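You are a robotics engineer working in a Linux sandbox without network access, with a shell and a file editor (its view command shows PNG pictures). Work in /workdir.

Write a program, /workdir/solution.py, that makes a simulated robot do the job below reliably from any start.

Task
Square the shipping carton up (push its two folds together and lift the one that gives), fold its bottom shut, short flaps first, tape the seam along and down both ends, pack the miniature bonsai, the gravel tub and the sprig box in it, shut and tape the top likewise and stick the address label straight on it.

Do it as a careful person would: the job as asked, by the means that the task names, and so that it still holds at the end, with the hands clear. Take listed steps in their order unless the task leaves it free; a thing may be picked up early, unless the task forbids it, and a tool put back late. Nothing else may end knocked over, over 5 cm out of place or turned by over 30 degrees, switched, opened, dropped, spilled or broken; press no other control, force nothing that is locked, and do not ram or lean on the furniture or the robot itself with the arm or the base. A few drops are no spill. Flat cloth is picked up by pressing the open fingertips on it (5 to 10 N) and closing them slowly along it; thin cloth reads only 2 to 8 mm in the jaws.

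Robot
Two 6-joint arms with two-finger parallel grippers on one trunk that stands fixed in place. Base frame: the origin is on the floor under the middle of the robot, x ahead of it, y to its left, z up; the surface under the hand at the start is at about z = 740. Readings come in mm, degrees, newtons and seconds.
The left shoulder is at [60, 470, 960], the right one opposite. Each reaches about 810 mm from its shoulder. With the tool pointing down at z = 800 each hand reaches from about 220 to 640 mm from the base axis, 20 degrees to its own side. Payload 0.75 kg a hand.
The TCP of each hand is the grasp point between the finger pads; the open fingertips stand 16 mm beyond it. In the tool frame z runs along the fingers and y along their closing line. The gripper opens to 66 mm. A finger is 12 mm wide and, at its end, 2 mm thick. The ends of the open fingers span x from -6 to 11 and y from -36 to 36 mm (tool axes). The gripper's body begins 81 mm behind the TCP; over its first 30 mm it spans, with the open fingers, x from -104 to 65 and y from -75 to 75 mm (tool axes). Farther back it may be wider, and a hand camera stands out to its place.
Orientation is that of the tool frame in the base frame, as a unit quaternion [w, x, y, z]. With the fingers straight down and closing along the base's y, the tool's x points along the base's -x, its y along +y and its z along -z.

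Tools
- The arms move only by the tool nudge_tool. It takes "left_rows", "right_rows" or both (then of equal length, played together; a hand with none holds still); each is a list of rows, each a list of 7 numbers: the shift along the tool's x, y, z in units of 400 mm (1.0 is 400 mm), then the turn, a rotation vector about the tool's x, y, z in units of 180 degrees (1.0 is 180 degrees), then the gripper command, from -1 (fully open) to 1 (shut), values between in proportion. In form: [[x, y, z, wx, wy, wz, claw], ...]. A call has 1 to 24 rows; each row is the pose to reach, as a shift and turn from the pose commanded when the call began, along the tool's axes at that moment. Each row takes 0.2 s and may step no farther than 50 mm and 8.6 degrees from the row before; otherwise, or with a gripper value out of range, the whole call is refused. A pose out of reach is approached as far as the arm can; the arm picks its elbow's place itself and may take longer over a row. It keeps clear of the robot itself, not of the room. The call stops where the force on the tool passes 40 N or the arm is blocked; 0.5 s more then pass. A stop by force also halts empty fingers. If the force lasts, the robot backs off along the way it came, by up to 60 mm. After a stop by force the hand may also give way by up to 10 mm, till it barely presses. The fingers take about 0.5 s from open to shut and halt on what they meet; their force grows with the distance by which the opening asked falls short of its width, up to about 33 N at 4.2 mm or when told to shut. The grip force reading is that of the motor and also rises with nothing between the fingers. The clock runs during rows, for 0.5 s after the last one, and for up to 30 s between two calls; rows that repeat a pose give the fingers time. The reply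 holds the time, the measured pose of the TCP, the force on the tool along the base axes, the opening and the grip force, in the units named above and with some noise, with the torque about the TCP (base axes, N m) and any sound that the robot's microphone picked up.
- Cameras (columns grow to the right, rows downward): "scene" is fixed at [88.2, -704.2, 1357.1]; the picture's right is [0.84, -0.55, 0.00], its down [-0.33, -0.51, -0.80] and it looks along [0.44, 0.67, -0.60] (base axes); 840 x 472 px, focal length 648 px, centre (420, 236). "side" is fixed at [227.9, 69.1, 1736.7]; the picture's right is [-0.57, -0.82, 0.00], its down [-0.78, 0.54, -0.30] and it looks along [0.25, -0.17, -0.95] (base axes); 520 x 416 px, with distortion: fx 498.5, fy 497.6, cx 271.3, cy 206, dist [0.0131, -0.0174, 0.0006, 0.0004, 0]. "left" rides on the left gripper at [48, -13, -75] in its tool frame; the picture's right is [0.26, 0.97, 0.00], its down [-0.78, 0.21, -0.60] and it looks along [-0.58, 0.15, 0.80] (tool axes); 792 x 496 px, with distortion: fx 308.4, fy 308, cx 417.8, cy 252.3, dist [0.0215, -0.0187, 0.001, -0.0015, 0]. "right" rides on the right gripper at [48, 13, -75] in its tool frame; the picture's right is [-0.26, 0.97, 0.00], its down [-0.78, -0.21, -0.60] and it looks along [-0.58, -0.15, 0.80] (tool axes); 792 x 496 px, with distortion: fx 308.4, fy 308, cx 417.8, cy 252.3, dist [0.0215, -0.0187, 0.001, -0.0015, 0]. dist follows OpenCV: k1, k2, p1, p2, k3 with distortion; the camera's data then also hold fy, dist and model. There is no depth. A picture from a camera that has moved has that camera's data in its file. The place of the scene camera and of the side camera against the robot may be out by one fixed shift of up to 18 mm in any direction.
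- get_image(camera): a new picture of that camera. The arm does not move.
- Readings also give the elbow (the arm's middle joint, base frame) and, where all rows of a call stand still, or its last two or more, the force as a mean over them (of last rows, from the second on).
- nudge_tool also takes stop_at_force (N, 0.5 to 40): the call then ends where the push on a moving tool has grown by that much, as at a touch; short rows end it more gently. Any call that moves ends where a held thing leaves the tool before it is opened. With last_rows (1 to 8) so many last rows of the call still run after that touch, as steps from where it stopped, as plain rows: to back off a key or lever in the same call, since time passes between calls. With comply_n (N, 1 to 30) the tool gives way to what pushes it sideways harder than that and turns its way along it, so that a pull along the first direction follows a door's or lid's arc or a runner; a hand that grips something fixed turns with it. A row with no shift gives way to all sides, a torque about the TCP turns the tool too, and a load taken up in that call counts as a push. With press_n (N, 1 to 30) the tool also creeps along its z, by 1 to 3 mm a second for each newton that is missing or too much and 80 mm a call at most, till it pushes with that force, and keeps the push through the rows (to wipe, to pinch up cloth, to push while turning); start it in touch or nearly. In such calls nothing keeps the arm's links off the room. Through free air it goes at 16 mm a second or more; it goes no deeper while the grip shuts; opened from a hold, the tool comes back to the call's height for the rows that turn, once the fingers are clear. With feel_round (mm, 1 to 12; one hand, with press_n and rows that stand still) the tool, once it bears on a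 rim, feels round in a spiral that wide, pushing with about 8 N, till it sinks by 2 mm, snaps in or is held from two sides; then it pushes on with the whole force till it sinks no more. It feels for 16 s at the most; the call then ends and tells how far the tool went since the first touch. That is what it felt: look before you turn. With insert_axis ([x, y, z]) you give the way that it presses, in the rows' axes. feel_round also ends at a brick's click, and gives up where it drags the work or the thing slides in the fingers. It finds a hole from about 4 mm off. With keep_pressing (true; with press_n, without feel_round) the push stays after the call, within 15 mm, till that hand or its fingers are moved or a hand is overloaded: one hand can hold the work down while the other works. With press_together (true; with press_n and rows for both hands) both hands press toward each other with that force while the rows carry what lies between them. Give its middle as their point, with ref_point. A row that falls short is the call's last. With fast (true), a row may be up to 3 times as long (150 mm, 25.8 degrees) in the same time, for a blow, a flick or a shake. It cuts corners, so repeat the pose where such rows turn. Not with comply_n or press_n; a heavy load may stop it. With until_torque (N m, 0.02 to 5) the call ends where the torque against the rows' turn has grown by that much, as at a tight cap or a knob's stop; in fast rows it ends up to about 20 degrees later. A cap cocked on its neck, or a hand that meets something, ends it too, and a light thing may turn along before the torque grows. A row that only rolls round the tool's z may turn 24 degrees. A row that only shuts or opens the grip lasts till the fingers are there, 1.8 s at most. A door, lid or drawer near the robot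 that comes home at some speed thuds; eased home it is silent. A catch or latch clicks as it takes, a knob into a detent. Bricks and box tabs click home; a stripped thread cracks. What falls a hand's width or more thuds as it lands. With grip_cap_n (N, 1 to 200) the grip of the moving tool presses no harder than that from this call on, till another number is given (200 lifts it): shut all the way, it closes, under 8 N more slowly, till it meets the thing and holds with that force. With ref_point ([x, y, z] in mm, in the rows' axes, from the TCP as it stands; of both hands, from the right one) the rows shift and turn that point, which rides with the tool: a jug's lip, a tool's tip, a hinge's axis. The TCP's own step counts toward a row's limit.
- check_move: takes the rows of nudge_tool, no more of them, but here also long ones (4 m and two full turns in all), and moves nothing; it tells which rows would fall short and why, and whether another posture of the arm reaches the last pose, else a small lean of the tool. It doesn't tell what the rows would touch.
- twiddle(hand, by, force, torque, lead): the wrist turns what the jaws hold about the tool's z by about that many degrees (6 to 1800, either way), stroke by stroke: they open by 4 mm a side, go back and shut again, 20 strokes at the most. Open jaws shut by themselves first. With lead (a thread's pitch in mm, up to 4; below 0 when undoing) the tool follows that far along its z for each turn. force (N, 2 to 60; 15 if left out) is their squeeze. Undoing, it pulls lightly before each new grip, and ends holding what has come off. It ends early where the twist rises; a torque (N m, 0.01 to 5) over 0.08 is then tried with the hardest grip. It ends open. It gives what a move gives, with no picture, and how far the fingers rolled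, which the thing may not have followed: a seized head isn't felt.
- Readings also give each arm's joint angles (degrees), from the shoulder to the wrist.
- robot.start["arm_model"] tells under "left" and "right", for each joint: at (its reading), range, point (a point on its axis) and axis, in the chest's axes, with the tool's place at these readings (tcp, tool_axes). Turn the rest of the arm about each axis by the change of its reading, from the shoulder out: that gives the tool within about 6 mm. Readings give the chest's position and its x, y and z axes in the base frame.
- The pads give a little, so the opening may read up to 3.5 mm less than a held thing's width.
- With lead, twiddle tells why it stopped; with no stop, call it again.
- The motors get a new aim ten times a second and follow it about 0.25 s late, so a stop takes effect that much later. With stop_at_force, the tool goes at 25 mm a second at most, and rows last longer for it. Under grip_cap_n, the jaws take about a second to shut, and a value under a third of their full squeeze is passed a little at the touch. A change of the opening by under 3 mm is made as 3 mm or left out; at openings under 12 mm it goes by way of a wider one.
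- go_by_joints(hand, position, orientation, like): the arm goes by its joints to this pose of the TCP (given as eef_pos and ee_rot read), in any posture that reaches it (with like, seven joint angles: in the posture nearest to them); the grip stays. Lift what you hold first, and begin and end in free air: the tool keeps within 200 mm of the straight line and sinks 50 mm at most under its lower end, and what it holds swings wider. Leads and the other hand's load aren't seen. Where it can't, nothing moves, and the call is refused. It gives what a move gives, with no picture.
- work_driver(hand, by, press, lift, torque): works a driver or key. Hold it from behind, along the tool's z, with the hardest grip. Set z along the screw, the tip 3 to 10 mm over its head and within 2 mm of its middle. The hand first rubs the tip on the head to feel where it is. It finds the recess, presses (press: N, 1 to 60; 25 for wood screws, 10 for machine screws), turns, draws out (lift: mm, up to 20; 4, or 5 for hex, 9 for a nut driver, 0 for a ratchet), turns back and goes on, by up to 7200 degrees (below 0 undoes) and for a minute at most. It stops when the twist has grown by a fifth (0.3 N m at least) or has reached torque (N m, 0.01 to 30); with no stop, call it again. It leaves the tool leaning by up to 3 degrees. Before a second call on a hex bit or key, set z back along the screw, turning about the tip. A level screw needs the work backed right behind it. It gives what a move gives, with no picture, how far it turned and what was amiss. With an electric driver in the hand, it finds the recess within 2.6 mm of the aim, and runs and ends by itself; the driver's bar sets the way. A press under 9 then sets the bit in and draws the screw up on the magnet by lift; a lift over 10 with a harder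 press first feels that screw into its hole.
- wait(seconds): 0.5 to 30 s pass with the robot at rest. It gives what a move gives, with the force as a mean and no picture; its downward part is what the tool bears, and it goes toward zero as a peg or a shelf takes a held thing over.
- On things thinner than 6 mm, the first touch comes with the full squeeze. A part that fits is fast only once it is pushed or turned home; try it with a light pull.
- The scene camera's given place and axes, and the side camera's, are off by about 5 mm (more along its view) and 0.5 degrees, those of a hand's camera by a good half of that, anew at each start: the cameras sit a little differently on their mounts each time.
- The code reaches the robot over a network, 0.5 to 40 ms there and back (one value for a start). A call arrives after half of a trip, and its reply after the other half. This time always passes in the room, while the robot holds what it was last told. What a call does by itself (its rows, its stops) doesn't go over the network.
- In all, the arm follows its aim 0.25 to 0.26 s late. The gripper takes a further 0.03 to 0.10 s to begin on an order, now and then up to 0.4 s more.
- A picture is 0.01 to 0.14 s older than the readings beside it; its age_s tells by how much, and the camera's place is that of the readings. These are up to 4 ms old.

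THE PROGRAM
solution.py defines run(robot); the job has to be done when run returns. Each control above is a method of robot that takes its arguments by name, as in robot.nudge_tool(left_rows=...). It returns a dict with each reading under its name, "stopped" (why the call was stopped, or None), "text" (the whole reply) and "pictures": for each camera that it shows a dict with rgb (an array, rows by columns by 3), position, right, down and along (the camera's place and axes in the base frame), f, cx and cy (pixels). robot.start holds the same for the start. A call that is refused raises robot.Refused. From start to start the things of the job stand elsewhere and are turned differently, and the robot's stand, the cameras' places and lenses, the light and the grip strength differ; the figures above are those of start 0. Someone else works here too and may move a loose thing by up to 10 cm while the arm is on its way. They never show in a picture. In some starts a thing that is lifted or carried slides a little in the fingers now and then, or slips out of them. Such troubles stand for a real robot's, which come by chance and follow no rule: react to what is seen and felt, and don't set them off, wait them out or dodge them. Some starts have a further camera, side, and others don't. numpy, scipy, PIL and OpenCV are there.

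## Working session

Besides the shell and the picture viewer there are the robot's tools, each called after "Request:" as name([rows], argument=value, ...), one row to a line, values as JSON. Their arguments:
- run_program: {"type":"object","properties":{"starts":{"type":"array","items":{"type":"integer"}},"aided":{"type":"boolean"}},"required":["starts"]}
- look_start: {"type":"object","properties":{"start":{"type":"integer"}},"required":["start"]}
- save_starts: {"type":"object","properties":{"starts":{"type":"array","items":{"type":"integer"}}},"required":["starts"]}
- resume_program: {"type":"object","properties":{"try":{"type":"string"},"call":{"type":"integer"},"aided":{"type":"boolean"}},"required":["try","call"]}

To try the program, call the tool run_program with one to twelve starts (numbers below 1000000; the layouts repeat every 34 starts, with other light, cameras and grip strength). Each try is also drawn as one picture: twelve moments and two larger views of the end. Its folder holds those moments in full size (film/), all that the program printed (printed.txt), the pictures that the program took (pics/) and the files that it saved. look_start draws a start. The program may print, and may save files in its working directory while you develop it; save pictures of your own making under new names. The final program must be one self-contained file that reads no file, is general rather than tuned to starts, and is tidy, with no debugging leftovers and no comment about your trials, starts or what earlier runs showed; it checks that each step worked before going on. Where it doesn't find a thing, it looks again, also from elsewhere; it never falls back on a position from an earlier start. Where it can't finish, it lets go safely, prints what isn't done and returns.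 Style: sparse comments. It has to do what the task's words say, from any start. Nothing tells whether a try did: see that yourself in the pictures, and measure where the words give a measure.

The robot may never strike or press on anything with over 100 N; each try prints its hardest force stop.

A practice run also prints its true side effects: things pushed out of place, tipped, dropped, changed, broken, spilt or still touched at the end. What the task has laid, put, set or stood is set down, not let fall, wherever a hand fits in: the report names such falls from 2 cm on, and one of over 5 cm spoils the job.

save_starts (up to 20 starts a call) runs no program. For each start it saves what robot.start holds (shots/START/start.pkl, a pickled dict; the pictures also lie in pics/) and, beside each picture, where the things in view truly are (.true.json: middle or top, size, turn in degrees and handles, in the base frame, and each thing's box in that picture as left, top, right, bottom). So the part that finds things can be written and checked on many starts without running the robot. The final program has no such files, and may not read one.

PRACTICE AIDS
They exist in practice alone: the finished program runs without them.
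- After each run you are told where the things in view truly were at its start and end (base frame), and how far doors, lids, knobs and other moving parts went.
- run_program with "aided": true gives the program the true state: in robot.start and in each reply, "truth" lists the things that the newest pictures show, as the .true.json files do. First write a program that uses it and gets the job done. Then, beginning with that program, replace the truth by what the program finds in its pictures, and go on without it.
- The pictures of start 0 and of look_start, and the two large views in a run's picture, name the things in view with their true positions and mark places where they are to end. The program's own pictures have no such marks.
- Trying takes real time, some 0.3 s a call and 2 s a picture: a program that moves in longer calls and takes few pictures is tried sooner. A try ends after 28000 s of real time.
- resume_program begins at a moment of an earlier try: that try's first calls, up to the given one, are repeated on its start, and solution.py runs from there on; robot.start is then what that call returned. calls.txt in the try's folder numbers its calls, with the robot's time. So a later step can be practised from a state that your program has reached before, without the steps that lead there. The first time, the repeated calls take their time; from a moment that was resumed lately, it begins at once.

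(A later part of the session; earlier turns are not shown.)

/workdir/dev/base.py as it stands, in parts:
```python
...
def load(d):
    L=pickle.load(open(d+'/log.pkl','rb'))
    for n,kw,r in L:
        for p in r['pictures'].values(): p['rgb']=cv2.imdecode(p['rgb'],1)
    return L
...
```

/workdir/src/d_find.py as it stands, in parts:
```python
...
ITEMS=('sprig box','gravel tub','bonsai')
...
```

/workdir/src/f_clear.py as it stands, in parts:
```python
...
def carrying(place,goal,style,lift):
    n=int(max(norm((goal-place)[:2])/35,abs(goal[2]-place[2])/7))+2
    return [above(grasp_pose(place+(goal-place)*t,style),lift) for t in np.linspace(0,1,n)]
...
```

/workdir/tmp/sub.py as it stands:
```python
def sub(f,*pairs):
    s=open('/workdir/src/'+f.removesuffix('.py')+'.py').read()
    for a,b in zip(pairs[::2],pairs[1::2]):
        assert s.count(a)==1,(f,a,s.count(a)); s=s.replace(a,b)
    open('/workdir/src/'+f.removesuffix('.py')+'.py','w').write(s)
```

```bash
cd /workdir && cat > tmp/w3.py <<'E'
import pickle,glob,sys
import numpy as np
H={'sprig':17.5,'gravel':31,'bonsai':43}; R={k:[] for k in H}
for d in sorted(glob.glob('/workdir/runs/13[24578]*')):
    try: L=pickle.load(open(d+'/log.pkl','rb'))
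    except Exception: continue
    got={}
    for k,(n,kw,r) in enumerate(L):
        for t in r.get('truth',[]):
            for name in H:
                if name in t['name'] and t['centre'][2]-H[name]>740+165: got.setdefault(name,(round(t['centre'][2]-H[name]-740),t.get('tilt')))
    for n,v in got.items(): R[n].append(v)
for n,v in R.items(): print(n,sorted(v))
E
python3 tmp/w3.py
```

```text
sprig [(196, 0), (198, 0), (198, 0), (198, 0), (198, 0), (198, 0), (198, 0), (200, 0), (200, 0), (200, 0), (200, 0), (200, 0), (200, 0), (200, 0), (200, 0), (200, 0), (200, 0), (200, 0), (200, 0), (200, 0), (200, 0), (200, 0), (200, 0), (200, 0), (200, 0), (200, 0), (200, 0), (200, 0), (200, 0), (200, 0), (200, 0), (200, 1), (202, 0), (202, 0), (202, 0), (202, 0), (202, 0), (202, 0), (202, 0), (202, 0), (202, 0), (202, 1), (202, 1)]
gravel [(192, 1), (193, 0), (194, 0), (195, 0), (195, 0), (195, 1), (196, 0), (196, 0), (197, 0), (197, 0), (197, 0), (197, 0), (197, 0), (197, 0), (197, 0), (197, 0), (197, 1), (197, 1), (197, 1), (197, 1), (198, 0), (198, 0), (198, 0), (198, 0), (198, 0), (198, 0), (198, 1), (199, 0), (199, 0), (199, 0), (199, 0), (199, 1), (199, 1), (200, 0), (200, 0), (200, 0), (200, 0), (200, 0), (200, 0), (200, 0), (200, 0), (200, 0), (201, 0)]
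bonsai [(196, 0), (197, 0), (197, 0), (197, 0), (197, 0), (197, 0), (197, 0), (198, 0), (198, 0), (198, 0), (198, 0), (198, 0), (198, 0), (198, 0), (198, 0), (198, 0), (198, 0), (198, 0), (198, 0), (199, 0), (199, 0), (199, 0), (199, 0), (199, 0), (199, 0), (199, 0), (199, 0), (199, 0), (199, 0), (199, 0), (199, 0), (199, 0), (200, 0), (200, 0), (200, 0), (200, 0), (200, 0), (201, 0), (201, 0), (201, 0), (201, 1), (201, 1), (202, 1)]
```

```bash
cd /workdir/tmp && python3 - <<'E'
from sub import sub
sub('f_clear','GYRATION=100.\n','OVER_FLAPS=210\nGYRATION=100.\n','for lift in(100,200) if packing','for lift in(100,OVER_FLAPS) if packing')
sub('k_pack','((min(clear,20),200),','((min(clear,20),OVER_FLAPS),','*carrying(place,over,style,200)]','*carrying(place,over,style,OVER_FLAPS)]')
sub('y_run',"""    print('The carton is packed, taped and labelled.')""","""    print('The carton is packed, taped and labelled.')
    for item in rig.astray&set(ITEMS): print(f'Not done: the {item} was not set down; it slipped into the carton and lies as it fell.')""")
E
cd /workdir; grep -n "200" src/[fk]_*.py | cut -c1-140; nproc; (timeout 500 python3 dev/dry4.py 0 50 > tmp/d4a.txt 2>&1 &  timeout 500 python3 dev/dry4.py 50 100 > tmp/d4b.txt 2>&1; wait); cat tmp/d4a.txt tmp/d4b.txt | grep -c ' ok'; cat tmp/d4a.txt tmp/d4b.txt | grep -v ' ok' | cut -c1-250
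```

```text
2
96
26 FAIL sprig box [469. 202.  18.] Trouble in the step "pack the sprig box": there is no way to move the sprig box aside
pack:53 make_room:109 next_to_park:97 there is no way to move the sprig box aside cpu 0
```

```bash
cd /workdir; sed -i 's/^OVER_FLAPS=210/OVER_FLAPS=200/' src/f_clear.py; timeout 100 python3 dev/dry4.py 26 27; sed -i 's/^OVER_FLAPS=200/OVER_FLAPS=210/' src/f_clear.py; (timeout 420 python3 dev/dry3.py 0 17 12 > tmp/d3a.txt 2>&1 &  timeout 420 python3 dev/dry3.py 17 34 12 > tmp/d3b.txt 2>&1; wait); cat tmp/d3a.txt tmp/d3b.txt | grep -c ' ok'; cat tmp/d3a.txt tmp/d3b.txt | grep -v ' ok' | cut -c1-250
```

```text
26 FAIL sprig box [469. 202.  18.] Trouble in the step "pack the sprig box": there is no way to move the sprig box aside
pack:53 make_room:109 next_to_park:97 there is no way to move the sprig box aside cpu 0
18
```

```bash
cd /workdir && ./bd; tail -3 tmp/d3a.txt tmp/d3b.txt
```

```text
tail: option used in invalid context -- 3
```

Request:
run_program(starts=[267,268,269,270,271,272,274,275,276,277,279,280], aided=true)

```text
start 267: the program ran to its end; ended at 1367 s after 1064 calls; force stops 0; side effects: none; picture: runs/139_start267/film.png
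truly, at the start (base frame, mm): shipping carton middle [416.0, -97.0, 742.0], turned -96.0 degrees; miniature bonsai middle [385.0, 78.0, 783.0], turned -136.0 degrees; shipping carton inside top [367.0, -93.0, 818.0], turned -96.0 degrees; gravel tub middle [288.0, 58.0, 771.0], turned 5.0 degrees; sprig box middle [320.0, 242.0, 757.0], turned 75.0 degrees; address label middle [555.0, 220.0, 815.0], turned -90.0 degrees; shipping carton back bottom flap middle [308.0, -237.0, 751.0], turned to 0.0 degrees (shut 90.0, open 0.0); shipping carton front bottom flap middle [323.0, -88.0, 742.0], turned to 0.0 degrees (shut 90.0, open 0.0); shipping carton left bottom flap middle [330.0, -54.0, 748.0], turned to 0.0 degrees (shut 90.0, open 0.0); shipping carton back wall middle [401.0, -247.0, 751.0], turned to 178.0 degrees (shut 90.0, open 0.0); shipping carton left wall middle [419.0, -62.0, 748.0], turned to 2.0 degrees (shut 90.0, open 0.0); shipping carton right bottom flap middle [308.0, -273.0, 744.0], turned to -0.0 degrees (shut 90.0, open 0.0); shipping carton right wall middle [398.0, -282.0, 744.0], turned to 2.0 degrees (shut 90.0, open 0.0); shipping carton left top flap middle [509.0, -71.0, 748.0], turned to 0.0 degrees (shut 90.0, open 0.0); shipping carton back top flap middle [495.0, -256.0, 751.0], turned to 0.0 degrees (shut 90.0, open 0.0); shipping carton front top flap middle [509.0, -107.0, 742.0], turned to 0.0 degrees (shut 90.0, open 0.0)
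truly, at the end (base frame, mm): shipping carton middle [430.0, -124.0, 797.0], turned -50.0 degrees; miniature bonsai middle [381.0, -182.0, 788.0], turned 42.0 degrees; shipping carton inside top [371.0, -174.0, 748.0], turned -50.0 degrees; gravel tub middle [423.0, -235.0, 778.0], turned 110.0 degrees; sprig box middle [329.0, -126.0, 765.0], turned -52.0 degrees; address label middle [352.0, -187.0, 855.0], turned -140.0 degrees; shipping carton right top flap middle [418.0, -231.0, 849.0], turned to 90.0 degrees (shut 90.0, open 0.0); shipping carton back top flap middle [342.0, -200.0, 853.0], turned to 90.3 degrees (shut 90.0, open 0.0); shipping carton back wall middle [313.0, -224.0, 797.0], turned to 90.7 degrees (shut 90.0, open 0.0); shipping carton right wall middle [443.0, -260.0, 797.0], turned to 89.3 degrees (shut 90.0, open 0.0); red tape gun middle [466.0, -456.0, 769.0], turned 10.0 degrees; shipping carton front top flap middle [401.0, -149.0, 853.0], turned to 90.2 degrees (shut 90.0, open 0.0); shipping carton left top flap middle [325.0, -117.0, 849.0], turned to 90.0 degrees (shut 90.0, open 0.0); shipping carton back bottom flap middle [342.0, -200.0, 742.0], turned to 90.0 degrees (shut 90.0, open 0.0); shipping carton front bottom flap middle [401.0, -149.0, 742.0], turned to 90.0 degrees (shut 90.0, open 0.0); label feeder middle [581.0, 220.0, 777.0], turned -90.0 degrees
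truly, parts that move: shipping carton back bottom flap turns from 90 (shut) to 0 (open) degrees: 0 at the start, -6 to 90.3 on the way, 90 at the end; shipping carton front bottom flap turns from 90 (shut) to 0 (open) degrees: 0 at the start, -4.7 to 90.3 on the way, 90 at the end; shipping carton left bottom flap turns from 90 (shut) to 0 (open) degrees: 0 at the start, 0 to 141.1 on the way, 89.7 at the end; shipping carton back wall turns from 90 (shut) to 0 (open) degrees: 178 at the start, 45 to 178 on the way, 90.7 at the end; shipping carton left wall turns from 90 (shut) to 0 (open) degrees: 2 at the start, 2 to 135 on the way, 89.3 at the end; shipping carton right bottom flap turns from 90 (shut) to 0 (open) degrees: -0 at the start, -1.8 to 141.2 on the way, 89.8 at the end; shipping carton right wall turns from 90 (shut) to 0 (open) degrees: 2 at the start, 2 to 135 on the way, 89.3 at the end; shipping carton left top flap turns from 90 (shut) to 0 (open) degrees: 0 at the start, 0 to 140.9 on the way, 90 at the end

start 268: the program ran to its end; ended at 1576 s after 1245 calls; force stops 0; side effects: none; picture: runs/139_start268/film.png
truly, at the start (base frame, mm): shipping carton middle [472.0, -110.0, 742.0], turned -62.0 degrees; miniature bonsai middle [386.0, 195.0, 783.0], turned -148.0 degrees; shipping carton inside top [428.0, -133.0, 818.0], turned -62.0 degrees; gravel tub middle [453.0, 99.0, 771.0], turned -15.0 degrees; sprig box middle [310.0, -11.0, 757.0], turned -109.0 degrees; address label middle [574.0, 124.0, 815.0], turned -118.0 degrees; shipping carton left bottom flap middle [376.0, -121.0, 748.0], turned to 0.0 degrees (shut 90.0, open 0.0); shipping carton front bottom flap middle [389.0, -154.0, 742.0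], turned to 0.0 degrees (shut 90.0, open 0.0); shipping carton left wall middle [455.0, -79.0, 748.0], turned to 2.0 degrees (shut 90.0, open 0.0); shipping carton back bottom flap middle [460.0, -286.0, 751.0], turned to 0.0 degrees (shut 90.0, open 0.0); shipping carton left top flap middle [534.0, -36.0, 748.0], turned to 0.0 degrees (shut 90.0, open 0.0); shipping carton back wall middle [543.0, -242.0, 751.0], turned to 178.0 degrees (shut 90.0, open 0.0); shipping carton right bottom flap middle [480.0, -315.0, 744.0], turned to -0.0 degrees (shut 90.0, open 0.0); shipping carton front top flap middle [554.0, -65.0, 742.0], turned to 0.0 degrees (shut 90.0, open 0.0); shipping carton right wall middle [560.0, -273.0, 744.0], turned to 2.0 degrees (shut 90.0, open 0.0); shipping carton back top flap middle [625.0, -197.0, 751.0], turned to 0.0 degrees (shut 90.0, open 0.0)
truly, at the end (base frame, mm): shipping carton middle [437.0, -121.0, 797.0], turned -49.0 degrees; miniature bonsai middle [389.0, -181.0, 788.0], turned 21.0 degrees; shipping carton inside top [379.0, -172.0, 748.0], turned -49.0 degrees; gravel tub middle [433.0, -230.0, 778.0], turned 78.0 degrees; sprig box middle [336.0, -126.0, 765.0], turned 128.0 degrees; address label middle [362.0, -185.0, 855.0], turned -140.0 degrees; shipping carton right top flap middle [427.0, -228.0, 849.0], turned to 90.0 degrees (shut 90.0, open 0.0); shipping carton back top flap middle [350.0, -198.0, 853.0], turned to 90.3 degrees (shut 90.0, open 0.0); shipping carton back wall middle [322.0, -223.0, 797.0], turned to 90.5 degrees (shut 90.0, open 0.0); shipping carton right wall middle [452.0, -257.0, 797.0], turned to 89.5 degrees (shut 90.0, open 0.0); shipping carton front top flap middle [408.0,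 -146.0, 853.0], turned to 90.3 degrees (shut 90.0, open 0.0); shipping carton left top flap middle [331.0, -116.0, 849.0], turned to 90.0 degrees (shut 90.0, open 0.0); red tape gun middle [523.0, -566.0, 769.0], turned 32.0 degrees; shipping carton back bottom flap middle [350.0, -198.0, 742.0], turned to 90.0 degrees (shut 90.0, open 0.0); shipping carton front bottom flap middle [408.0, -146.0, 742.0], turned to 90.0 degrees (shut 90.0, open 0.0); shipping carton left wall middle [306.0, -88.0, 797.0], turned to 89.5 degrees (shut 90.0, open 0.0)
truly, parts that move: shipping carton left bottom flap turns from 90 (shut) to 0 (open) degrees: 0 at the start, 0 to 141.8 on the way, 89.7 at the end; shipping carton front bottom flap turns from 90 (shut) to 0 (open) degrees: 0 at the start, -5.5 to 90.3 on the way, 90 at the end; shipping carton left wall turns from 90 (shut) to 0 (open) degrees: 2 at the start, 2 to 135 on the way, 89.5 at the end; shipping carton back bottom flap turns from 90 (shut) to 0 (open) degrees: 0 at the start, -6.1 to 90.3 on the way, 90 at the end; shipping carton left top flap turns from 90 (shut) to 0 (open) degrees: 0 at the start, 0 to 141.4 on the way, 90 at the end; shipping carton back wall turns from 90 (shut) to 0 (open) degrees: 178 at the start, 45 to 178 on the way, 90.5 at the end; shipping carton right bottom flap turns from 90 (shut) to 0 (open) degrees: -0 at the start, -1.3 to 141.8 on the way, 89.7 at the end; shipping carton front top flap turns from 90 (shut) to 0 (open) degrees: 0 at the start, -45 to 90.3 on the way, 90.3 at the end

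start 269: the program ran to its end; ended at 1316 s after 1128 calls; force stops 0; side effects: none; picture: runs/139_start269/film.png
truly, at the start (base frame, mm): shipping carton middle [509.0, -148.0, 742.0], turned -102.0 degrees; miniature bonsai middle [559.0, 266.0, 783.0], turned 58.0 degrees; shipping carton inside top [460.0, -138.0, 818.0], turned -102.0 degrees; gravel tub middle [400.0, 53.0, 771.0], turned 128.0 degrees; sprig box middle [517.0, 74.0, 757.0], turned -148.0 degrees; address label middle [674.0, 162.0, 815.0], turned -81.0 degrees; shipping carton back bottom flap middle [386.0, -275.0, 751.0], turned to 0.0 degrees (shut 90.0, open 0.0); shipping carton front bottom flap middle [417.0, -128.0, 742.0], turned to 0.0 degrees (shut 90.0, open 0.0); shipping carton left bottom flap middle [428.0, -95.0, 748.0], turned to 0.0 degrees (shut 90.0, open 0.0); shipping carton back wall middle [478.0, -295.0, 751.0], turned to 178.0 degrees (shut 90.0, open 0.0); shipping carton left wall middle [516.0, -114.0, 748.0], turned to 2.0 degrees (shut 90.0, open 0.0); shipping carton back top flap middle [570.0, -314.0, 751.0], turned to 0.0 degrees (shut 90.0, open 0.0); shipping carton front top flap middle [601.0, -168.0, 742.0], turned to 0.0 degrees (shut 90.0, open 0.0); shipping carton left top flap middle [604.0, -132.0, 748.0], turned to 0.0 degrees (shut 90.0, open 0.0)
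truly, at the end (base frame, mm): shipping carton middle [492.0, -118.0, 797.0], turned -48.0 degrees; miniature bonsai middle [446.0, -179.0, 788.0], turned -154.0 degrees; shipping carton inside top [435.0, -169.0, 748.0], turned -48.0 degrees; gravel tub middle [489.0, -229.0, 778.0], turned -40.0 degrees; sprig box middle [393.0, -122.0, 765.0], turned 132.0 degrees; address label middle [419.0, -182.0, 855.0], turned -137.0 degrees; shipping carton back top flap middle [407.0, -197.0, 853.0], turned to 90.3 degrees (shut 90.0, open 0.0); shipping carton back wall middle [379.0, -222.0, 797.0], turned to 90.6 degrees (shut 90.0, open 0.0); shipping carton right wall middle [511.0, -253.0, 797.0], turned to 89.4 degrees (shut 90.0, open 0.0); shipping carton front top flap middle [463.0, -143.0, 853.0], turned to 90.2 degrees (shut 90.0, open 0.0); shipping carton left top flap middle [386.0, -116.0, 849.0], turned to 90.0 degrees (shut 90.0, open 0.0); shipping carton back bottom flap middle [407.0, -197.0, 742.0], turned to 90.0 degrees (shut 90.0, open 0.0); red tape gun middle [594.0, -514.0, 769.0], turned 4.0 degrees; shipping carton left wall middle [360.0, -88.0, 797.0], turned to 89.4 degrees (shut 90.0, open 0.0); shipping carton front bottom flap middle [463.0, -143.0, 742.0], turned to 90.0 degrees (shut 90.0, open 0.0); shipping carton left bottom flap middle [386.0, -116.0, 745.0], turned to 89.7 degrees (shut 90.0, open 0.0)
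truly, parts that move: shipping carton back bottom flap turns from 90 (shut) to 0 (open) degrees: 0 at the start, -4.4 to 90.3 on the way, 90 at the end; shipping carton front bottom flap turns from 90 (shut) to 0 (open) degrees: 0 at the start, -4.3 to 90.3 on the way, 90 at the end; shipping carton left bottom flap turns from 90 (shut) to 0 (open) degrees: 0 at the start, 0 to 141 on the way, 89.7 at the end; shipping carton back wall turns from 90 (shut) to 0 (open) degrees: 178 at the start, 45.1 to 178 on the way, 90.6 at the end; shipping carton left wall turns from 90 (shut) to 0 (open) degrees: 2 at the start, 2 to 134.9 on the way, 89.4 at the end; shipping carton back top flap turns from 90 (shut) to 0 (open) degrees: 0 at the start, -45.2 to 90.3 on the way, 90.3 at the end; shipping carton front top flap turns from 90 (shut) to 0 (open) degrees: 0 at the start, -43.9 to 90.3 on the way, 90.2 at the end; shipping carton left top flap turns from 90 (shut) to 0 (open) degrees: 0 at the start, -1.8 to 141.4 on the way, 90 at the end

start 270: the program ran to its end; ended at 1395 s after 1142 calls; force stops 0; side effects: none; picture: runs/139_start270/film.png
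truly, at the start (base frame, mm): miniature bonsai middle [324.0, -3.0, 783.0], turned -133.0 degrees; shipping carton inside top [494.0, -199.0, 818.0], turned -82.0 degrees; gravel tub middle [474.0, 196.0, 771.0], turned -79.0 degrees; sprig box middle [419.0, 4.0, 757.0], turned 110.0 degrees; address label middle [578.0, 81.0, 815.0], turned -74.0 degrees; label feeder middle [603.0, 89.0, 777.0], turned -74.0 degrees; shipping carton left bottom flap middle [450.0, -169.0, 748.0], turned to 0.0 degrees (shut 90.0, open 0.0); shipping carton front bottom flap middle [451.0, -205.0, 742.0], turned to 0.0 degrees (shut 90.0, open 0.0); shipping carton left wall middle [539.0, -157.0, 748.0], turned to 2.0 degrees (shut 90.0, open 0.0); shipping carton back bottom flap middle [471.0, -353.0, 751.0], turned to 0.0 degrees (shut 90.0, open 0.0)
truly, at the end (base frame, mm): shipping carton middle [428.0, -108.0, 797.0], turned -47.0 degrees; miniature bonsai middle [383.0, -170.0, 788.0], turned 68.0 degrees; gravel tub middle [431.0, -217.0, 778.0], turned 93.0 degrees; sprig box middle [326.0, -118.0, 765.0], turned -43.0 degrees; address label middle [358.0, -179.0, 855.0], turned -137.0 degrees; shipping carton right top flap middle [423.0, -215.0, 849.0], turned to 90.0 degrees (shut 90.0, open 0.0); shipping carton back top flap middle [344.0, -187.0, 853.0], turned to 90.3 degrees (shut 90.0, open 0.0); shipping carton back wall middle [316.0, -214.0, 797.0], turned to 90.0 degrees (shut 90.0, open 0.0); shipping carton right wall middle [449.0, -242.0, 797.0], turned to 90.0 degrees (shut 90.0, open 0.0); shipping carton front top flap middle [400.0, -135.0, 853.0], turned to 90.3 degrees (shut 90.0, open 0.0); red tape gun middle [504.0, -596.0, 769.0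], turned 34.0 degrees; shipping carton left top flap middle [321.0, -108.0, 849.0], turned to 90.0 degrees (shut 90.0, open 0.0); shipping carton back bottom flap middle [344.0, -187.0, 742.0], turned to 90.0 degrees (shut 90.0, open 0.0); shipping carton front bottom flap middle [400.0, -135.0, 742.0], turned to 90.0 degrees (shut 90.0, open 0.0); shipping carton left wall middle [295.0, -80.0, 797.0], turned to 90.0 degrees (shut 90.0, open 0.0); shipping carton left bottom flap middle [321.0, -108.0, 745.0], turned to 89.7 degrees (shut 90.0, open 0.0)
truly, parts that move: shipping carton left bottom flap turns from 90 (shut) to 0 (open) degrees: 0 at the start, 0 to 141.3 on the way, 89.7 at the end; shipping carton front bottom flap turns from 90 (shut) to 0 (open) degrees: 0 at the start, -1.6 to 90.3 on the way, 90 at the end; shipping carton left wall turns from 90 (shut) to 0 (open) degrees: 2 at the start, 2 to 134.1 on the way, 90 at the end; shipping carton back bottom flap turns from 90 (shut) to 0 (open) degrees: 0 at the start, -4.8 to 90.2 on the way, 90 at the end; shipping carton right bottom flap turns from 90 (shut) to 0 (open) degrees: -0 at the start, -0 to 122 on the way, 89.7 at the end; shipping carton back wall turns from 90 (shut) to 0 (open) degrees: 178 at the start, 45.9 to 178 on the way, 90 at the end; shipping carton right wall turns from 90 (shut) to 0 (open) degrees: 2 at the start, 2 to 134.1 on the way, 90 at the end; shipping carton right top flap turns from 90 (shut) to 0 (open) degrees: -0 at the start, -0.5 to 98.7 on the way, 90 at the end

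start 271: the program ran to its end; ended at 1276 s after 1071 calls; force stops 0; side effects: none; picture: runs/139_start271/film.png
truly, at the start (base frame, mm): miniature bonsai middle [438.0, 100.0, 783.0], turned 51.0 degrees; shipping carton inside top [446.0, -94.0, 818.0], turned -96.0 degrees; gravel tub middle [361.0, 270.0, 771.0], turned -2.0 degrees; sprig box middle [332.0, 74.0, 757.0], turned -133.0 degrees; address label middle [558.0, 158.0, 815.0], turned -83.0 degrees; shipping carton front bottom flap middle [402.0, -89.0, 742.0], turned to 0.0 degrees (shut 90.0, open 0.0); shipping carton left bottom flap middle [409.0, -55.0, 748.0], turned to 0.0 degrees (shut 90.0, open 0.0); shipping carton back bottom flap middle [387.0, -238.0, 751.0], turned to 0.0 degrees (shut 90.0, open 0.0); shipping carton left wall middle [499.0, -64.0, 748.0], turned to 2.0 degrees (shut 90.0, open 0.0); shipping carton right bottom flap middle [387.0, -273.0, 744.0], turned to -0.0 degrees (shut 90.0, open 0.0); shipping carton back wall middle [480.0, -248.0, 751.0], turned to 178.0 degrees (shut 90.0, open 0.0); shipping carton right wall middle [476.0, -283.0, 744.0], turned to 2.0 degrees (shut 90.0, open 0.0); label feeder middle [584.0, 161.0, 777.0], turned -83.0 degrees; shipping carton left top flap middle [588.0, -73.0, 748.0], turned to 0.0 degrees (shut 90.0, open 0.0); shipping carton front top flap middle [589.0, -108.0, 742.0], turned to 0.0 degrees (shut 90.0, open 0.0); shipping carton back top flap middle [573.0, -257.0, 751.0], turned to 0.0 degrees (shut 90.0, open 0.0)
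truly, at the end (base frame, mm): shipping carton middle [448.0, -119.0, 797.0], turned -48.0 degrees; miniature bonsai middle [397.0, -178.0, 786.0], turned -149.0 degrees; gravel tub middle [444.0, -226.0, 778.0], turned 155.0 degrees; sprig box middle [347.0, -126.0, 765.0], turned -49.0 degrees; address label middle [374.0, -183.0, 855.0], turned -138.0 degrees; shipping carton back top flap middle [363.0, -197.0, 853.0], turned to 90.3 degrees (shut 90.0, open 0.0); shipping carton right top flap middle [440.0, -226.0, 849.0], turned to 90.0 degrees (shut 90.0, open 0.0); shipping carton back wall middle [334.0, -223.0, 797.0], turned to 90.5 degrees (shut 90.0, open 0.0); shipping carton right wall middle [466.0, -254.0, 797.0], turned to 89.5 degrees (shut 90.0, open 0.0); red tape gun middle [489.0, -484.0, 769.0], turned 25.0 degrees; shipping carton front top flap middle [419.0, -145.0, 853.0], turned to 90.2 degrees (shut 90.0, open 0.0); shipping carton left top flap middle [342.0, -116.0, 849.0], turned to 90.0 degrees (shut 90.0, open 0.0); shipping carton back bottom flap middle [363.0, -197.0, 742.0], turned to 90.0 degrees (shut 90.0, open 0.0); shipping carton left wall middle [316.0, -88.0, 797.0], turned to 89.5 degrees (shut 90.0, open 0.0); shipping carton front bottom flap middle [419.0, -145.0, 742.0], turned to 90.0 degrees (shut 90.0, open 0.0); shipping carton left bottom flap middle [342.0, -116.0, 745.0], turned to 89.7 degrees (shut 90.0, open 0.0)
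truly, parts that move: shipping carton front bottom flap turns from 90 (shut) to 0 (open) degrees: 0 at the start, -5.6 to 90.3 on the way, 90 at the end; shipping carton left bottom flap turns from 90 (shut) to 0 (open) degrees: 0 at the start, 0 to 141.5 on the way, 89.7 at the end; shipping carton back bottom flap turns from 90 (shut) to 0 (open) degrees: 0 at the start, -4.7 to 90.3 on the way, 90 at the end; shipping carton left wall turns from 90 (shut) to 0 (open) degrees: 2 at the start, 2 to 134.5 on the way, 89.5 at the end; shipping carton right bottom flap turns from 90 (shut) to 0 (open) degrees: -0 at the start, -2.5 to 140.8 on the way, 89.7 at the end; shipping carton back wall turns from 90 (shut) to 0 (open) degrees: 178 at the start, 45.5 to 178 on the way, 90.5 at the end; shipping carton right wall turns from 90 (shut) to 0 (open) degrees: 2 at the start, 2 to 134.5 on the way, 89.5 at the end; shipping carton left top flap turns from 90 (shut) to 0 (open) degrees: 0 at the start, 0 to 141 on the way, 90 at the end

start 272: the program ran to its end; ended at 1560 s after 1234 calls; force stops 0; side effects: none; picture: runs/139_start272/film.png
truly, at the start (base frame, mm): shipping carton middle [378.0, -83.0, 742.0], turned -62.0 degrees; miniature bonsai middle [362.0, 198.0, 783.0], turned 145.0 degrees; shipping carton inside top [334.0, -106.0, 818.0], turned -62.0 degrees; gravel tub middle [288.0, 104.0, 771.0], turned -175.0 degrees; sprig box middle [497.0, 205.0, 757.0], turned 128.0 degrees; address label middle [607.0, 207.0, 815.0], turned -89.0 degrees; shipping carton left wall middle [361.0, -52.0, 748.0], turned to 2.0 degrees (shut 90.0, open 0.0); shipping carton left bottom flap middle [282.0, -94.0, 748.0],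 turned to 0.0 degrees (shut 90.0, open 0.0); shipping carton front bottom flap middle [294.0, -127.0, 742.0], turned to 0.0 degrees (shut 90.0, open 0.0); shipping carton left top flap middle [441.0, -11.0, 748.0], turned to 0.0 degrees (shut 90.0, open 0.0); shipping carton front top flap middle [461.0, -40.0, 742.0], turned to 0.0 degrees (shut 90.0, open 0.0); shipping carton back wall middle [447.0, -216.0, 751.0], turned to 178.0 degrees (shut 90.0, open 0.0); shipping carton back bottom flap middle [364.0, -260.0, 751.0], turned to 0.0 degrees (shut 90.0, open 0.0); shipping carton right wall middle [464.0, -247.0, 744.0], turned to 2.0 degrees (shut 90.0, open 0.0); shipping carton right bottom flap middle [384.0, -289.0, 744.0], turned to -0.0 degrees (shut 90.0, open 0.0); shipping carton back top flap middle [530.0, -173.0, 751.0], turned to 0.0 degrees (shut 90.0, open 0.0)
truly, at the end (base frame, mm): miniature bonsai middle [393.0, -181.0, 788.0], turned -48.0 degrees; shipping carton inside top [381.0, -170.0, 748.0], turned -50.0 degrees; gravel tub middle [430.0, -227.0, 778.0], turned 18.0 degrees; sprig box middle [339.0, -125.0, 765.0], turned 128.0 degrees; address label middle [367.0, -182.0, 855.0], turned -140.0 degrees; shipping carton right top flap middle [429.0, -227.0, 849.0], turned to 90.0 degrees (shut 90.0, open 0.0); shipping carton back top flap middle [353.0, -196.0, 853.0], turned to 90.3 degrees (shut 90.0, open 0.0); shipping carton back wall middle [323.0, -220.0, 797.0], turned to 90.6 degrees (shut 90.0, open 0.0); shipping carton right wall middle [454.0, -256.0, 797.0], turned to 89.4 degrees (shut 90.0, open 0.0); shipping carton front top flap middle [411.0, -145.0, 853.0], turned to 90.2 degrees (shut 90.0, open 0.0);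 shipping carton left top flap middle [335.0, -114.0, 849.0], turned to 90.0 degrees (shut 90.0, open 0.0); red tape gun middle [555.0, -477.0, 769.0], turned 10.0 degrees; shipping carton back bottom flap middle [353.0, -196.0, 742.0], turned to 90.0 degrees (shut 90.0, open 0.0); shipping carton front bottom flap middle [411.0, -145.0, 742.0], turned to 90.0 degrees (shut 90.0, open 0.0); shipping carton left wall middle [310.0, -85.0, 797.0], turned to 89.4 degrees (shut 90.0, open 0.0); shipping carton left bottom flap middle [335.0, -114.0, 745.0], turned to 89.7 degrees (shut 90.0, open 0.0)
truly, parts that move: shipping carton left wall turns from 90 (shut) to 0 (open) degrees: 2 at the start, 2 to 134.1 on the way, 89.4 at the end; shipping carton left bottom flap turns from 90 (shut) to 0 (open) degrees: 0 at the start, 0 to 141.2 on the way, 89.7 at the end; shipping carton front bottom flap turns from 90 (shut) to 0 (open) degrees: 0 at the start, -3.3 to 90.3 on the way, 90 at the end; shipping carton left top flap turns from 90 (shut) to 0 (open) degrees: 0 at the start, 0 to 141.2 on the way, 90 at the end; shipping carton front top flap turns from 90 (shut) to 0 (open) degrees: 0 at the start, -44.6 to 90.3 on the way, 90.2 at the end; shipping carton back wall turns from 90 (shut) to 0 (open) degrees: 178 at the start, 45.9 to 178 on the way, 90.6 at the end; shipping carton back bottom flap turns from 90 (shut) to 0 (open) degrees: 0 at the start, -6.2 to 90.3 on the way, 90 at the end; shipping carton right wall turns from 90 (shut) to 0 (open) degrees: 2 at the start, 2 to 134.1 on the way, 89.4 at the end

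start 274: the program ran to its end; ended at 1352 s after 1105 calls; force stops 0; side effects: none; picture: runs/139_start274/film.png
truly, at the start (base frame, mm): shipping carton middle [450.0, -105.0, 742.0], turned -90.0 degrees; miniature bonsai middle [560.0, 51.0, 783.0], turned 41.0 degrees; shipping carton inside top [400.0, -105.0, 818.0], turned -90.0 degrees; gravel tub middle [445.0, 232.0, 771.0], turned -13.0 degrees; sprig box middle [323.0, 105.0, 757.0], turned -154.0 degrees; address label middle [555.0, 170.0, 815.0], turned -90.0 degrees; shipping carton left bottom flap middle [360.0, -70.0, 748.0], turned to 0.0 degrees (shut 90.0, open 0.0); shipping carton front bottom flap middle [356.0, -105.0, 742.0], turned to 0.0 degrees (shut 90.0, open 0.0); shipping carton back bottom flap middle [356.0, -255.0, 751.0], turned to 0.0 degrees (shut 90.0, open 0.0); shipping carton left wall middle [450.0, -70.0, 748.0], turned to 2.0 degrees (shut 90.0, open 0.0); shipping carton back wall middle [450.0, -255.0, 751.0], turned to 178.0 degrees (shut 90.0, open 0.0); shipping carton left top flap middle [540.0, -70.0, 748.0], turned to 0.0 degrees (shut 90.0, open 0.0); shipping carton front top flap middle [544.0, -105.0, 742.0], turned to 0.0 degrees (shut 90.0, open 0.0); label feeder middle [581.0, 170.0, 777.0], turned -90.0 degrees; shipping carton back top flap middle [544.0, -255.0, 751.0], turned to 0.0 degrees (shut 90.0, open 0.0)
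truly, at the end (base frame, mm): shipping carton middle [430.0, -118.0, 797.0], turned -48.0 degrees; miniature bonsai middle [383.0, -179.0, 788.0], turned -111.0 degrees; gravel tub middle [428.0, -231.0, 778.0], turned 146.0 degrees; sprig box middle [331.0, -127.0, 765.0], turned 129.0 degrees; address label middle [357.0, -183.0, 855.0], turned -138.0 degrees; shipping carton right top flap middle [423.0, -225.0, 849.0], turned to 90.0 degrees (shut 90.0, open 0.0); shipping carton back top flap middle [345.0, -197.0, 853.0], turned to 90.3 degrees (shut 90.0, open 0.0); shipping carton back wall middle [317.0, -222.0, 797.0], turned to 90.6 degrees (shut 90.0, open 0.0); shipping carton right wall middle [449.0, -253.0, 797.0], turned to 89.4 degrees (shut 90.0, open 0.0); red tape gun middle [467.0, -505.0, 769.0], turned 10.0 degrees; shipping carton front top flap middle [402.0, -144.0, 853.0], turned to 90.2 degrees (shut 90.0, open 0.0); shipping carton left top flap middle [324.0, -115.0, 849.0], turned to 90.0 degrees (shut 90.0, open 0.0); shipping carton back bottom flap middle [345.0, -197.0, 742.0], turned to 90.0 degrees (shut 90.0, open 0.0); shipping carton front bottom flap middle [402.0, -144.0, 742.0], turned to 90.0 degrees (shut 90.0, open 0.0); shipping carton left wall middle [298.0, -87.0, 797.0], turned to 89.4 degrees (shut 90.0, open 0.0); shipping carton left bottom flap middle [324.0, -115.0, 745.0], turned to 89.7 degrees (shut 90.0, open 0.0)
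truly, parts that move: shipping carton left bottom flap turns from 90 (shut) to 0 (open) degrees: 0 at the start, 0 to 141 on the way, 89.7 at the end; shipping carton front bottom flap turns from 90 (shut) to 0 (open) degrees: 0 at the start, -4.1 to 90.3 on the way, 90 at the end; shipping carton back bottom flap turns from 90 (shut) to 0 (open) degrees: 0 at the start, -6.2 to 90.3 on the way, 90 at the end; shipping carton left wall turns from 90 (shut) to 0 (open) degrees: 2 at the start, 2 to 135 on the way, 89.4 at the end; shipping carton back wall turns from 90 (shut) to 0 (open) degrees: 178 at the start, 45 to 178 on the way, 90.6 at the end; shipping carton left top flap turns from 90 (shut) to 0 (open) degrees: 0 at the start, 0 to 141.1 on the way, 90 at the end; shipping carton front top flap turns from 90 (shut) to 0 (open) degrees: 0 at the start, -45 to 90.3 on the way, 90.2 at the end; shipping carton back top flap turns from 90 (shut) to 0 (open) degrees: 0 at the start, -44.9 to 90.3 on the way, 90.3 at the end

start 275: the program ran to its end; ended at 1385 s after 1130 calls; force stops 0; side effects: none; picture: runs/139_start275/film.png
truly, at the start (base frame, mm): shipping carton middle [404.0, -180.0, 742.0], turned -64.0 degrees; miniature bonsai middle [388.0, 240.0, 783.0], turned -116.0 degrees; shipping carton inside top [359.0, -202.0, 818.0], turned -64.0 degrees; gravel tub middle [504.0, 5.0, 771.0], turned 164.0 degrees; sprig box middle [349.0, 26.0, 757.0], turned -28.0 degrees; address label middle [603.0, 113.0, 815.0], turned -83.0 degrees; shipping carton left bottom flap middle [307.0, -188.0, 748.0], turned to 0.0 degrees (shut 90.0, open 0.0); shipping carton left wall middle [388.0, -149.0, 748.0], turned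 to 2.0 degrees (shut 90.0, open 0.0); shipping carton front bottom flap middle [319.0, -222.0, 742.0], turned to 0.0 degrees (shut 90.0, open 0.0); shipping carton left top flap middle [469.0, -109.0, 748.0], turned to 0.0 degrees (shut 90.0, open 0.0); shipping carton front top flap middle [488.0, -139.0, 742.0], turned to 0.0 degrees (shut 90.0, open 0.0); shipping carton back bottom flap middle [385.0, -356.0, 751.0], turned to 0.0 degrees (shut 90.0, open 0.0); shipping carton back wall middle [469.0, -315.0, 751.0], turned to 178.0 degrees (shut 90.0, open 0.0); label feeder middle [629.0, 116.0, 777.0], turned -83.0 degrees; shipping carton right bottom flap middle [404.0, -386.0, 744.0], turned to -0.0 degrees (shut 90.0, open 0.0); shipping carton right wall middle [485.0, -347.0, 744.0], turned to 2.0 degrees (shut 90.0, open 0.0)
truly, at the end (base frame, mm): miniature bonsai middle [388.0, -183.0, 788.0], turned 45.0 degrees; shipping carton inside top [378.0, -172.0, 748.0], turned -52.0 degrees; gravel tub middle [429.0, -236.0, 778.0], turned -47.0 degrees; sprig box middle [338.0, -125.0, 765.0], turned -53.0 degrees; address label middle [360.0, -187.0, 855.0], turned -142.0 degrees; shipping carton right top flap middle [424.0, -231.0, 849.0], turned to 90.0 degrees (shut 90.0, open 0.0); shipping carton back top flap middle [349.0, -198.0, 853.0], turned to 90.3 degrees (shut 90.0, open 0.0); shipping carton back wall middle [319.0, -221.0, 797.0], turned to 90.7 degrees (shut 90.0, open 0.0); shipping carton right wall middle [448.0, -261.0, 797.0], turned to 89.3 degrees (shut 90.0, open 0.0); shipping carton front top flap middle [408.0, -148.0, 853.0], turned to 90.2 degrees (shut 90.0, open 0.0); red tape gun middle [472.0, -577.0, 769.0], turned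 -14.0 degrees; shipping carton left top flap middle [333.0, -115.0, 849.0], turned to 90.0 degrees (shut 90.0, open 0.0); shipping carton back bottom flap middle [349.0, -198.0, 742.0], turned to 90.0 degrees (shut 90.0, open 0.0); shipping carton front bottom flap middle [408.0, -148.0, 742.0], turned to 90.0 degrees (shut 90.0, open 0.0); shipping carton left wall middle [309.0, -86.0, 797.0], turned to 89.3 degrees (shut 90.0, open 0.0); shipping carton left bottom flap middle [333.0, -115.0, 745.0], turned to 89.7 degrees (shut 90.0, open 0.0)
truly, parts that move: shipping carton left bottom flap turns from 90 (shut) to 0 (open) degrees: 0 at the start, 0 to 140.9 on the way, 89.7 at the end; shipping carton left wall turns from 90 (shut) to 0 (open) degrees: 2 at the start, 2 to 135 on the way, 89.3 at the end; shipping carton front bottom flap turns from 90 (shut) to 0 (open) degrees: 0 at the start, -4.2 to 90.3 on the way, 90 at the end; shipping carton left top flap turns from 90 (shut) to 0 (open) degrees: 0 at the start, 0 to 141.1 on the way, 90 at the end; shipping carton front top flap turns from 90 (shut) to 0 (open) degrees: 0 at the start, -45.3 to 90.3 on the way, 90.2 at the end; shipping carton back bottom flap turns from 90 (shut) to 0 (open) degrees: 0 at the start, -5.6 to 90.3 on the way, 90 at the end; shipping carton back wall turns from 90 (shut) to 0 (open) degrees: 178 at the start, 45 to 178 on the way, 90.7 at the end; shipping carton right bottom flap turns from 90 (shut) to 0 (open) degrees: -0 at the start, -1.5 to 141.3 on the way, 89.7 at the end

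start 276: the program ran to its end; ended at 1481 s after 1211 calls; force stops 0; side effects: none; picture: runs/139_start276/film.png
truly, at the start (base frame, mm): miniature bonsai middle [468.0, 251.0, 783.0], turned 105.0 degrees; shipping carton inside top [360.0, -150.0, 818.0], turned -81.0 degrees; gravel tub middle [618.0, 220.0, 771.0], turned 66.0 degrees; sprig box middle [481.0, 154.0, 757.0], turned -13.0 degrees; address label middle [660.0, 108.0, 815.0], turned -91.0 degrees; shipping carton left bottom flap middle [315.0, -122.0, 748.0], turned to 0.0 degrees (shut 90.0, open 0.0); shipping carton front bottom flap middle [316.0, -157.0, 742.0], turned to 0.0 degrees (shut 90.0, open 0.0); shipping carton left wall middle [404.0, -108.0, 748.0], turned to 2.0 degrees (shut 90.0, open 0.0); shipping carton back bottom flap middle [339.0, -305.0, 751.0], turned to 0.0 degrees (shut 90.0, open 0.0); shipping carton back wall middle [432.0, -291.0, 751.0], turned to 178.0 degrees (shut 90.0, open 0.0); shipping carton left top flap middle [493.0, -95.0, 748.0], turned to 0.0 degrees (shut 90.0, open 0.0); shipping carton right bottom flap middle [348.0, -339.0, 744.0], turned to -0.0 degrees (shut 90.0, open 0.0); shipping carton front top flap middle [502.0, -129.0, 742.0], turned to 0.0 degrees (shut 90.0, open 0.0); shipping carton right wall middle [437.0, -326.0, 744.0], turned to 2.0 degrees (shut 90.0, open 0.0); shipping carton back top flap middle [524.0, -277.0, 751.0], turned to 0.0 degrees (shut 90.0, open 0.0); shipping carton right top flap middle [526.0, -312.0, 744.0], turned to -0.0 degrees (shut 90.0, open 0.0)
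truly, at the end (base frame, mm): shipping carton middle [430.0, -108.0, 797.0], turned -46.0 degrees; miniature bonsai middle [384.0, -171.0, 788.0], turned -74.0 degrees; shipping carton inside top [375.0, -161.0, 748.0], turned -46.0 degrees; gravel tub middle [428.0, -222.0, 778.0], turned -166.0 degrees; sprig box middle [329.0, -117.0, 765.0], turned -46.0 degrees; address label middle [361.0, -180.0, 855.0], turned -137.0 degrees; shipping carton right top flap middle [426.0, -215.0, 849.0], turned to 90.0 degrees (shut 90.0, open 0.0); shipping carton back top flap middle [348.0, -189.0, 853.0], turned to 90.3 degrees (shut 90.0, open 0.0); shipping carton back wall middle [321.0, -216.0, 797.0], turned to 90.6 degrees (shut 90.0, open 0.0); shipping carton right wall middle [453.0, -242.0, 797.0], turned to 89.4 degrees (shut 90.0, open 0.0); red tape gun middle [512.0, -489.0, 769.0], turned -3.0 degrees; shipping carton front top flap middle [403.0, -134.0, 853.0], turned to 90.3 degrees (shut 90.0, open 0.0); shipping carton left top flap middle [324.0, -109.0, 849.0], turned to 90.0 degrees (shut 90.0, open 0.0); shipping carton back bottom flap middle [348.0, -189.0, 742.0], turned to 90.0 degrees (shut 90.0, open 0.0); shipping carton front bottom flap middle [403.0, -134.0, 742.0], turned to 90.0 degrees (shut 90.0, open 0.0); shipping carton left wall middle [298.0, -81.0, 797.0], turned to 89.4 degrees (shut 90.0, open 0.0)
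truly, parts that move: shipping carton left bottom flap turns from 90 (shut) to 0 (open) degrees: 0 at the start, -1.2 to 141.3 on the way, 89.7 at the end; shipping carton front bottom flap turns from 90 (shut) to 0 (open) degrees: 0 at the start, -3.6 to 90.3 on the way, 90 at the end; shipping carton left wall turns from 90 (shut) to 0 (open) degrees: 2 at the start, 2 to 133.1 on the way, 89.4 at the end; shipping carton back bottom flap turns from 90 (shut) to 0 (open) degrees: 0 at the start, -4.2 to 90.3 on the way, 90 at the end; shipping carton back wall turns from 90 (shut) to 0 (open) degrees: 178 at the start, 46.9 to 178 on the way, 90.6 at the end; shipping carton left top flap turns from 90 (shut) to 0 (open) degrees: 0 at the start, -0.1 to 141.3 on the way, 90 at the end; shipping carton right bottom flap turns from 90 (shut) to 0 (open) degrees: -0 at the start, -3.5 to 140.9 on the way, 89.7 at the end; shipping carton front top flap turns from 90 (shut) to 0 (open) degrees: 0 at the start, -44.2 to 90.3 on the way, 90.3 at the end

start 277: the program ran to its end; ended at 1405 s after 1145 calls; force stops 0; side effects: none; picture: runs/139_start277/film.png
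truly, at the start (base frame, mm): miniature bonsai middle [454.0, 189.0, 783.0], turned 51.0 degrees; shipping carton inside top [448.0, -153.0, 818.0], turned -99.0 degrees; gravel tub middle [326.0, 96.0, 771.0], turned 68.0 degrees; sprig box middle [446.0, 62.0, 757.0], turned 128.0 degrees; address label middle [578.0, 71.0, 815.0], turned -73.0 degrees; shipping carton left bottom flap middle [414.0, -112.0, 748.0], turned to 0.0 degrees (shut 90.0, open 0.0); shipping carton front bottom flap middle [404.0, -146.0, 742.0], turned to 0.0 degrees (shut 90.0, open 0.0); shipping carton back bottom flap middle [381.0, -294.0, 751.0], turned to 0.0 degrees (shut 90.0, open 0.0); shipping carton left wall middle [503.0, -127.0, 748.0], turned to 2.0 degrees (shut 90.0, open 0.0); shipping carton right bottom flap middle [379.0, -330.0, 744.0], turned to -0.0 degrees (shut 90.0, open 0.0); label feeder middle [603.0, 79.0, 777.0], turned -73.0 degrees; shipping carton back wall middle [473.0, -309.0, 751.0], turned to 178.0 degrees (shut 90.0, open 0.0); shipping carton right wall middle [468.0, -344.0, 744.0], turned to 2.0 degrees (shut 90.0, open 0.0); shipping carton left top flap middle [591.0, -141.0, 748.0], turned to 0.0 degrees (shut 90.0, open 0.0); shipping carton front top flap middle [590.0, -176.0, 742.0], turned to 0.0 degrees (shut 90.0, open 0.0); shipping carton back top flap middle [566.0, -324.0, 751.0], turned to 0.0 degrees (shut 90.0, open 0.0)
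truly, at the end (base frame, mm): shipping carton middle [440.0, -113.0, 797.0], turned -53.0 degrees; miniature bonsai middle [386.0, -167.0, 786.0], turned -135.0 degrees; shipping carton inside top [378.0, -159.0, 748.0], turned -53.0 degrees; gravel tub middle [428.0, -220.0, 778.0], turned 177.0 degrees; sprig box middle [340.0, -109.0, 765.0], turned 125.0 degrees; address label middle [360.0, -168.0, 855.0], turned -143.0 degrees; shipping carton right top flap middle [423.0, -218.0, 849.0], turned to 90.0 degrees (shut 90.0, open 0.0); shipping carton back top flap middle [348.0, -183.0, 853.0], turned to 90.3 degrees (shut 90.0, open 0.0); red tape gun middle [446.0, -510.0, 769.0], turned 0.0 degrees; shipping carton right wall middle [446.0, -249.0, 797.0], turned to 89.4 degrees (shut 90.0, open 0.0); shipping carton back wall middle [318.0, -206.0, 797.0], turned to 90.6 degrees (shut 90.0, open 0.0); shipping carton front top flap middle [409.0, -135.0, 853.0], turned to 90.2 degrees (shut 90.0, open 0.0); shipping carton left top flap middle [335.0, -100.0, 849.0], turned to 90.0 degrees (shut 90.0, open 0.0); shipping carton back bottom flap middle [348.0, -183.0, 742.0], turned to 90.0 degrees (shut 90.0, open 0.0); shipping carton front bottom flap middle [409.0, -135.0, 742.0], turned to 90.0 degrees (shut 90.0, open 0.0); shipping carton left wall middle [311.0, -70.0, 797.0], turned to 89.4 degrees (shut 90.0, open 0.0)
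truly, parts that move: shipping carton left bottom flap turns from 90 (shut) to 0 (open) degrees: 0 at the start, 0 to 141.3 on the way, 89.7 at the end; shipping carton front bottom flap turns from 90 (shut) to 0 (open) degrees: 0 at the start, -5.2 to 90.3 on the way, 90 at the end; shipping carton back bottom flap turns from 90 (shut) to 0 (open) degrees: 0 at the start, -6.2 to 90.3 on the way, 90 at the end; shipping carton left wall turns from 90 (shut) to 0 (open) degrees: 2 at the start, 2 to 135 on the way, 89.4 at the end; shipping carton right bottom flap turns from 90 (shut) to 0 (open) degrees: -0 at the start, -2.7 to 140.9 on the way, 89.7 at the end; shipping carton back wall turns from 90 (shut) to 0 (open) degrees: 178 at the start, 45 to 178 on the way, 90.6 at the end; shipping carton right wall turns from 90 (shut) to 0 (open) degrees: 2 at the start, 2 to 135 on the way, 89.4 at the end; shipping carton left top flap turns from 90 (shut) to 0 (open) degrees: 0 at the start, 0 to 141.2 on the way, 90 at the end

start 279: the program ran to its end; ended at 1329 s after 1068 calls; force stops 0; side effects: none; picture: runs/139_start279/film.png
truly, at the start (base frame, mm): shipping carton middle [450.0, -55.0, 742.0], turned -90.0 degrees; miniature bonsai middle [456.0, 315.0, 783.0], turned -162.0 degrees; shipping carton inside top [400.0, -55.0, 818.0], turned -90.0 degrees; gravel tub middle [312.0, 283.0, 771.0], turned 174.0 degrees; sprig box middle [315.0, 152.0, 757.0], turned -12.0 degrees; address label middle [555.0, 220.0, 815.0], turned -90.0 degrees; shipping carton left bottom flap middle [360.0, -20.0, 748.0], turned to 0.0 degrees (shut 90.0, open 0.0); shipping carton front bottom flap middle [356.0, -55.0, 742.0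], turned to 0.0 degrees (shut 90.0, open 0.0); shipping carton left wall middle [450.0, -20.0, 748.0], turned to 2.0 degrees (shut 90.0, open 0.0); shipping carton back bottom flap middle [356.0, -205.0, 751.0], turned to 0.0 degrees (shut 90.0, open 0.0); shipping carton back wall middle [450.0, -205.0, 751.0], turned to 178.0 degrees (shut 90.0, open 0.0); shipping carton left top flap middle [540.0, -20.0, 748.0], turned to 0.0 degrees (shut 90.0, open 0.0); shipping carton front top flap middle [544.0, -55.0, 742.0], turned to 0.0 degrees (shut 90.0, open 0.0); shipping carton back top flap middle [544.0, -205.0, 751.0], turned to 0.0 degrees (shut 90.0, open 0.0); label feeder middle [581.0, 220.0, 777.0], turned -90.0 degrees
truly, at the end (base frame, mm): shipping carton middle [431.0, -124.0, 797.0], turned -50.0 degrees; miniature bonsai middle [379.0, -181.0, 786.0], turned -10.0 degrees; gravel tub middle [424.0, -230.0, 778.0], turned -42.0 degrees; sprig box middle [332.0, -127.0, 765.0], turned -53.0 degrees; address label middle [351.0, -182.0, 855.0], turned -140.0 degrees; shipping carton right top flap middle [419.0, -230.0, 849.0], turned to 90.0 degrees (shut 90.0, open 0.0); shipping carton back top flap middle [343.0, -199.0, 853.0], turned to 90.3 degrees (shut 90.0, open 0.0); shipping carton back wall middle [313.0, -223.0, 797.0], turned to 90.5 degrees (shut 90.0, open 0.0); shipping carton right wall middle [444.0, -259.0, 797.0], turned to 89.5 degrees (shut 90.0, open 0.0); red tape gun middle [472.0, -454.0, 769.0], turned 10.0 degrees; shipping carton front top flap middle [401.0, -148.0, 853.0], turned to 90.2 degrees (shut 90.0, open 0.0); shipping carton left top flap middle [325.0, -117.0, 849.0], turned to 90.0 degrees (shut 90.0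, open 0.0); shipping carton back bottom flap middle [343.0, -199.0, 742.0], turned to 90.0 degrees (shut 90.0, open 0.0); label feeder middle [581.0, 220.0, 777.0], turned -90.0 degrees; shipping carton front bottom flap middle [401.0, -148.0, 742.0], turned to 90.0 degrees (shut 90.0, open 0.0); shipping carton left wall middle [300.0, -87.0, 797.0], turned to 89.5 degrees (shut 90.0, open 0.0)
truly, parts that move: shipping carton left bottom flap turns from 90 (shut) to 0 (open) degrees: 0 at the start, 0 to 141.4 on the way, 89.7 at the end; shipping carton front bottom flap turns from 90 (shut) to 0 (open) degrees: 0 at the start, -4.3 to 90.3 on the way, 90 at the end; shipping carton left wall turns from 90 (shut) to 0 (open) degrees: 2 at the start, 2 to 134.4 on the way, 89.5 at the end; shipping carton back bottom flap turns from 90 (shut) to 0 (open) degrees: 0 at the start, -6.1 to 90.3 on the way, 90 at the end; shipping carton back wall turns from 90 (shut) to 0 (open) degrees: 178 at the start, 45.6 to 178 on the way, 90.5 at the end; shipping carton left top flap turns from 90 (shut) to 0 (open) degrees: 0 at the start, 0 to 141.3 on the way, 90 at the end; shipping carton front top flap turns from 90 (shut) to 0 (open) degrees: 0 at the start, -45.7 to 90.3 on the way, 90.2 at the end; shipping carton back top flap turns from 90 (shut) to 0 (open) degrees: 0 at the start, -45.2 to 90.3 on the way, 90.3 at the end

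start 280: the program ran to its end; ended at 1308 s after 1118 calls; force stops 0; side effects: none; picture: runs/139_start280/film.png
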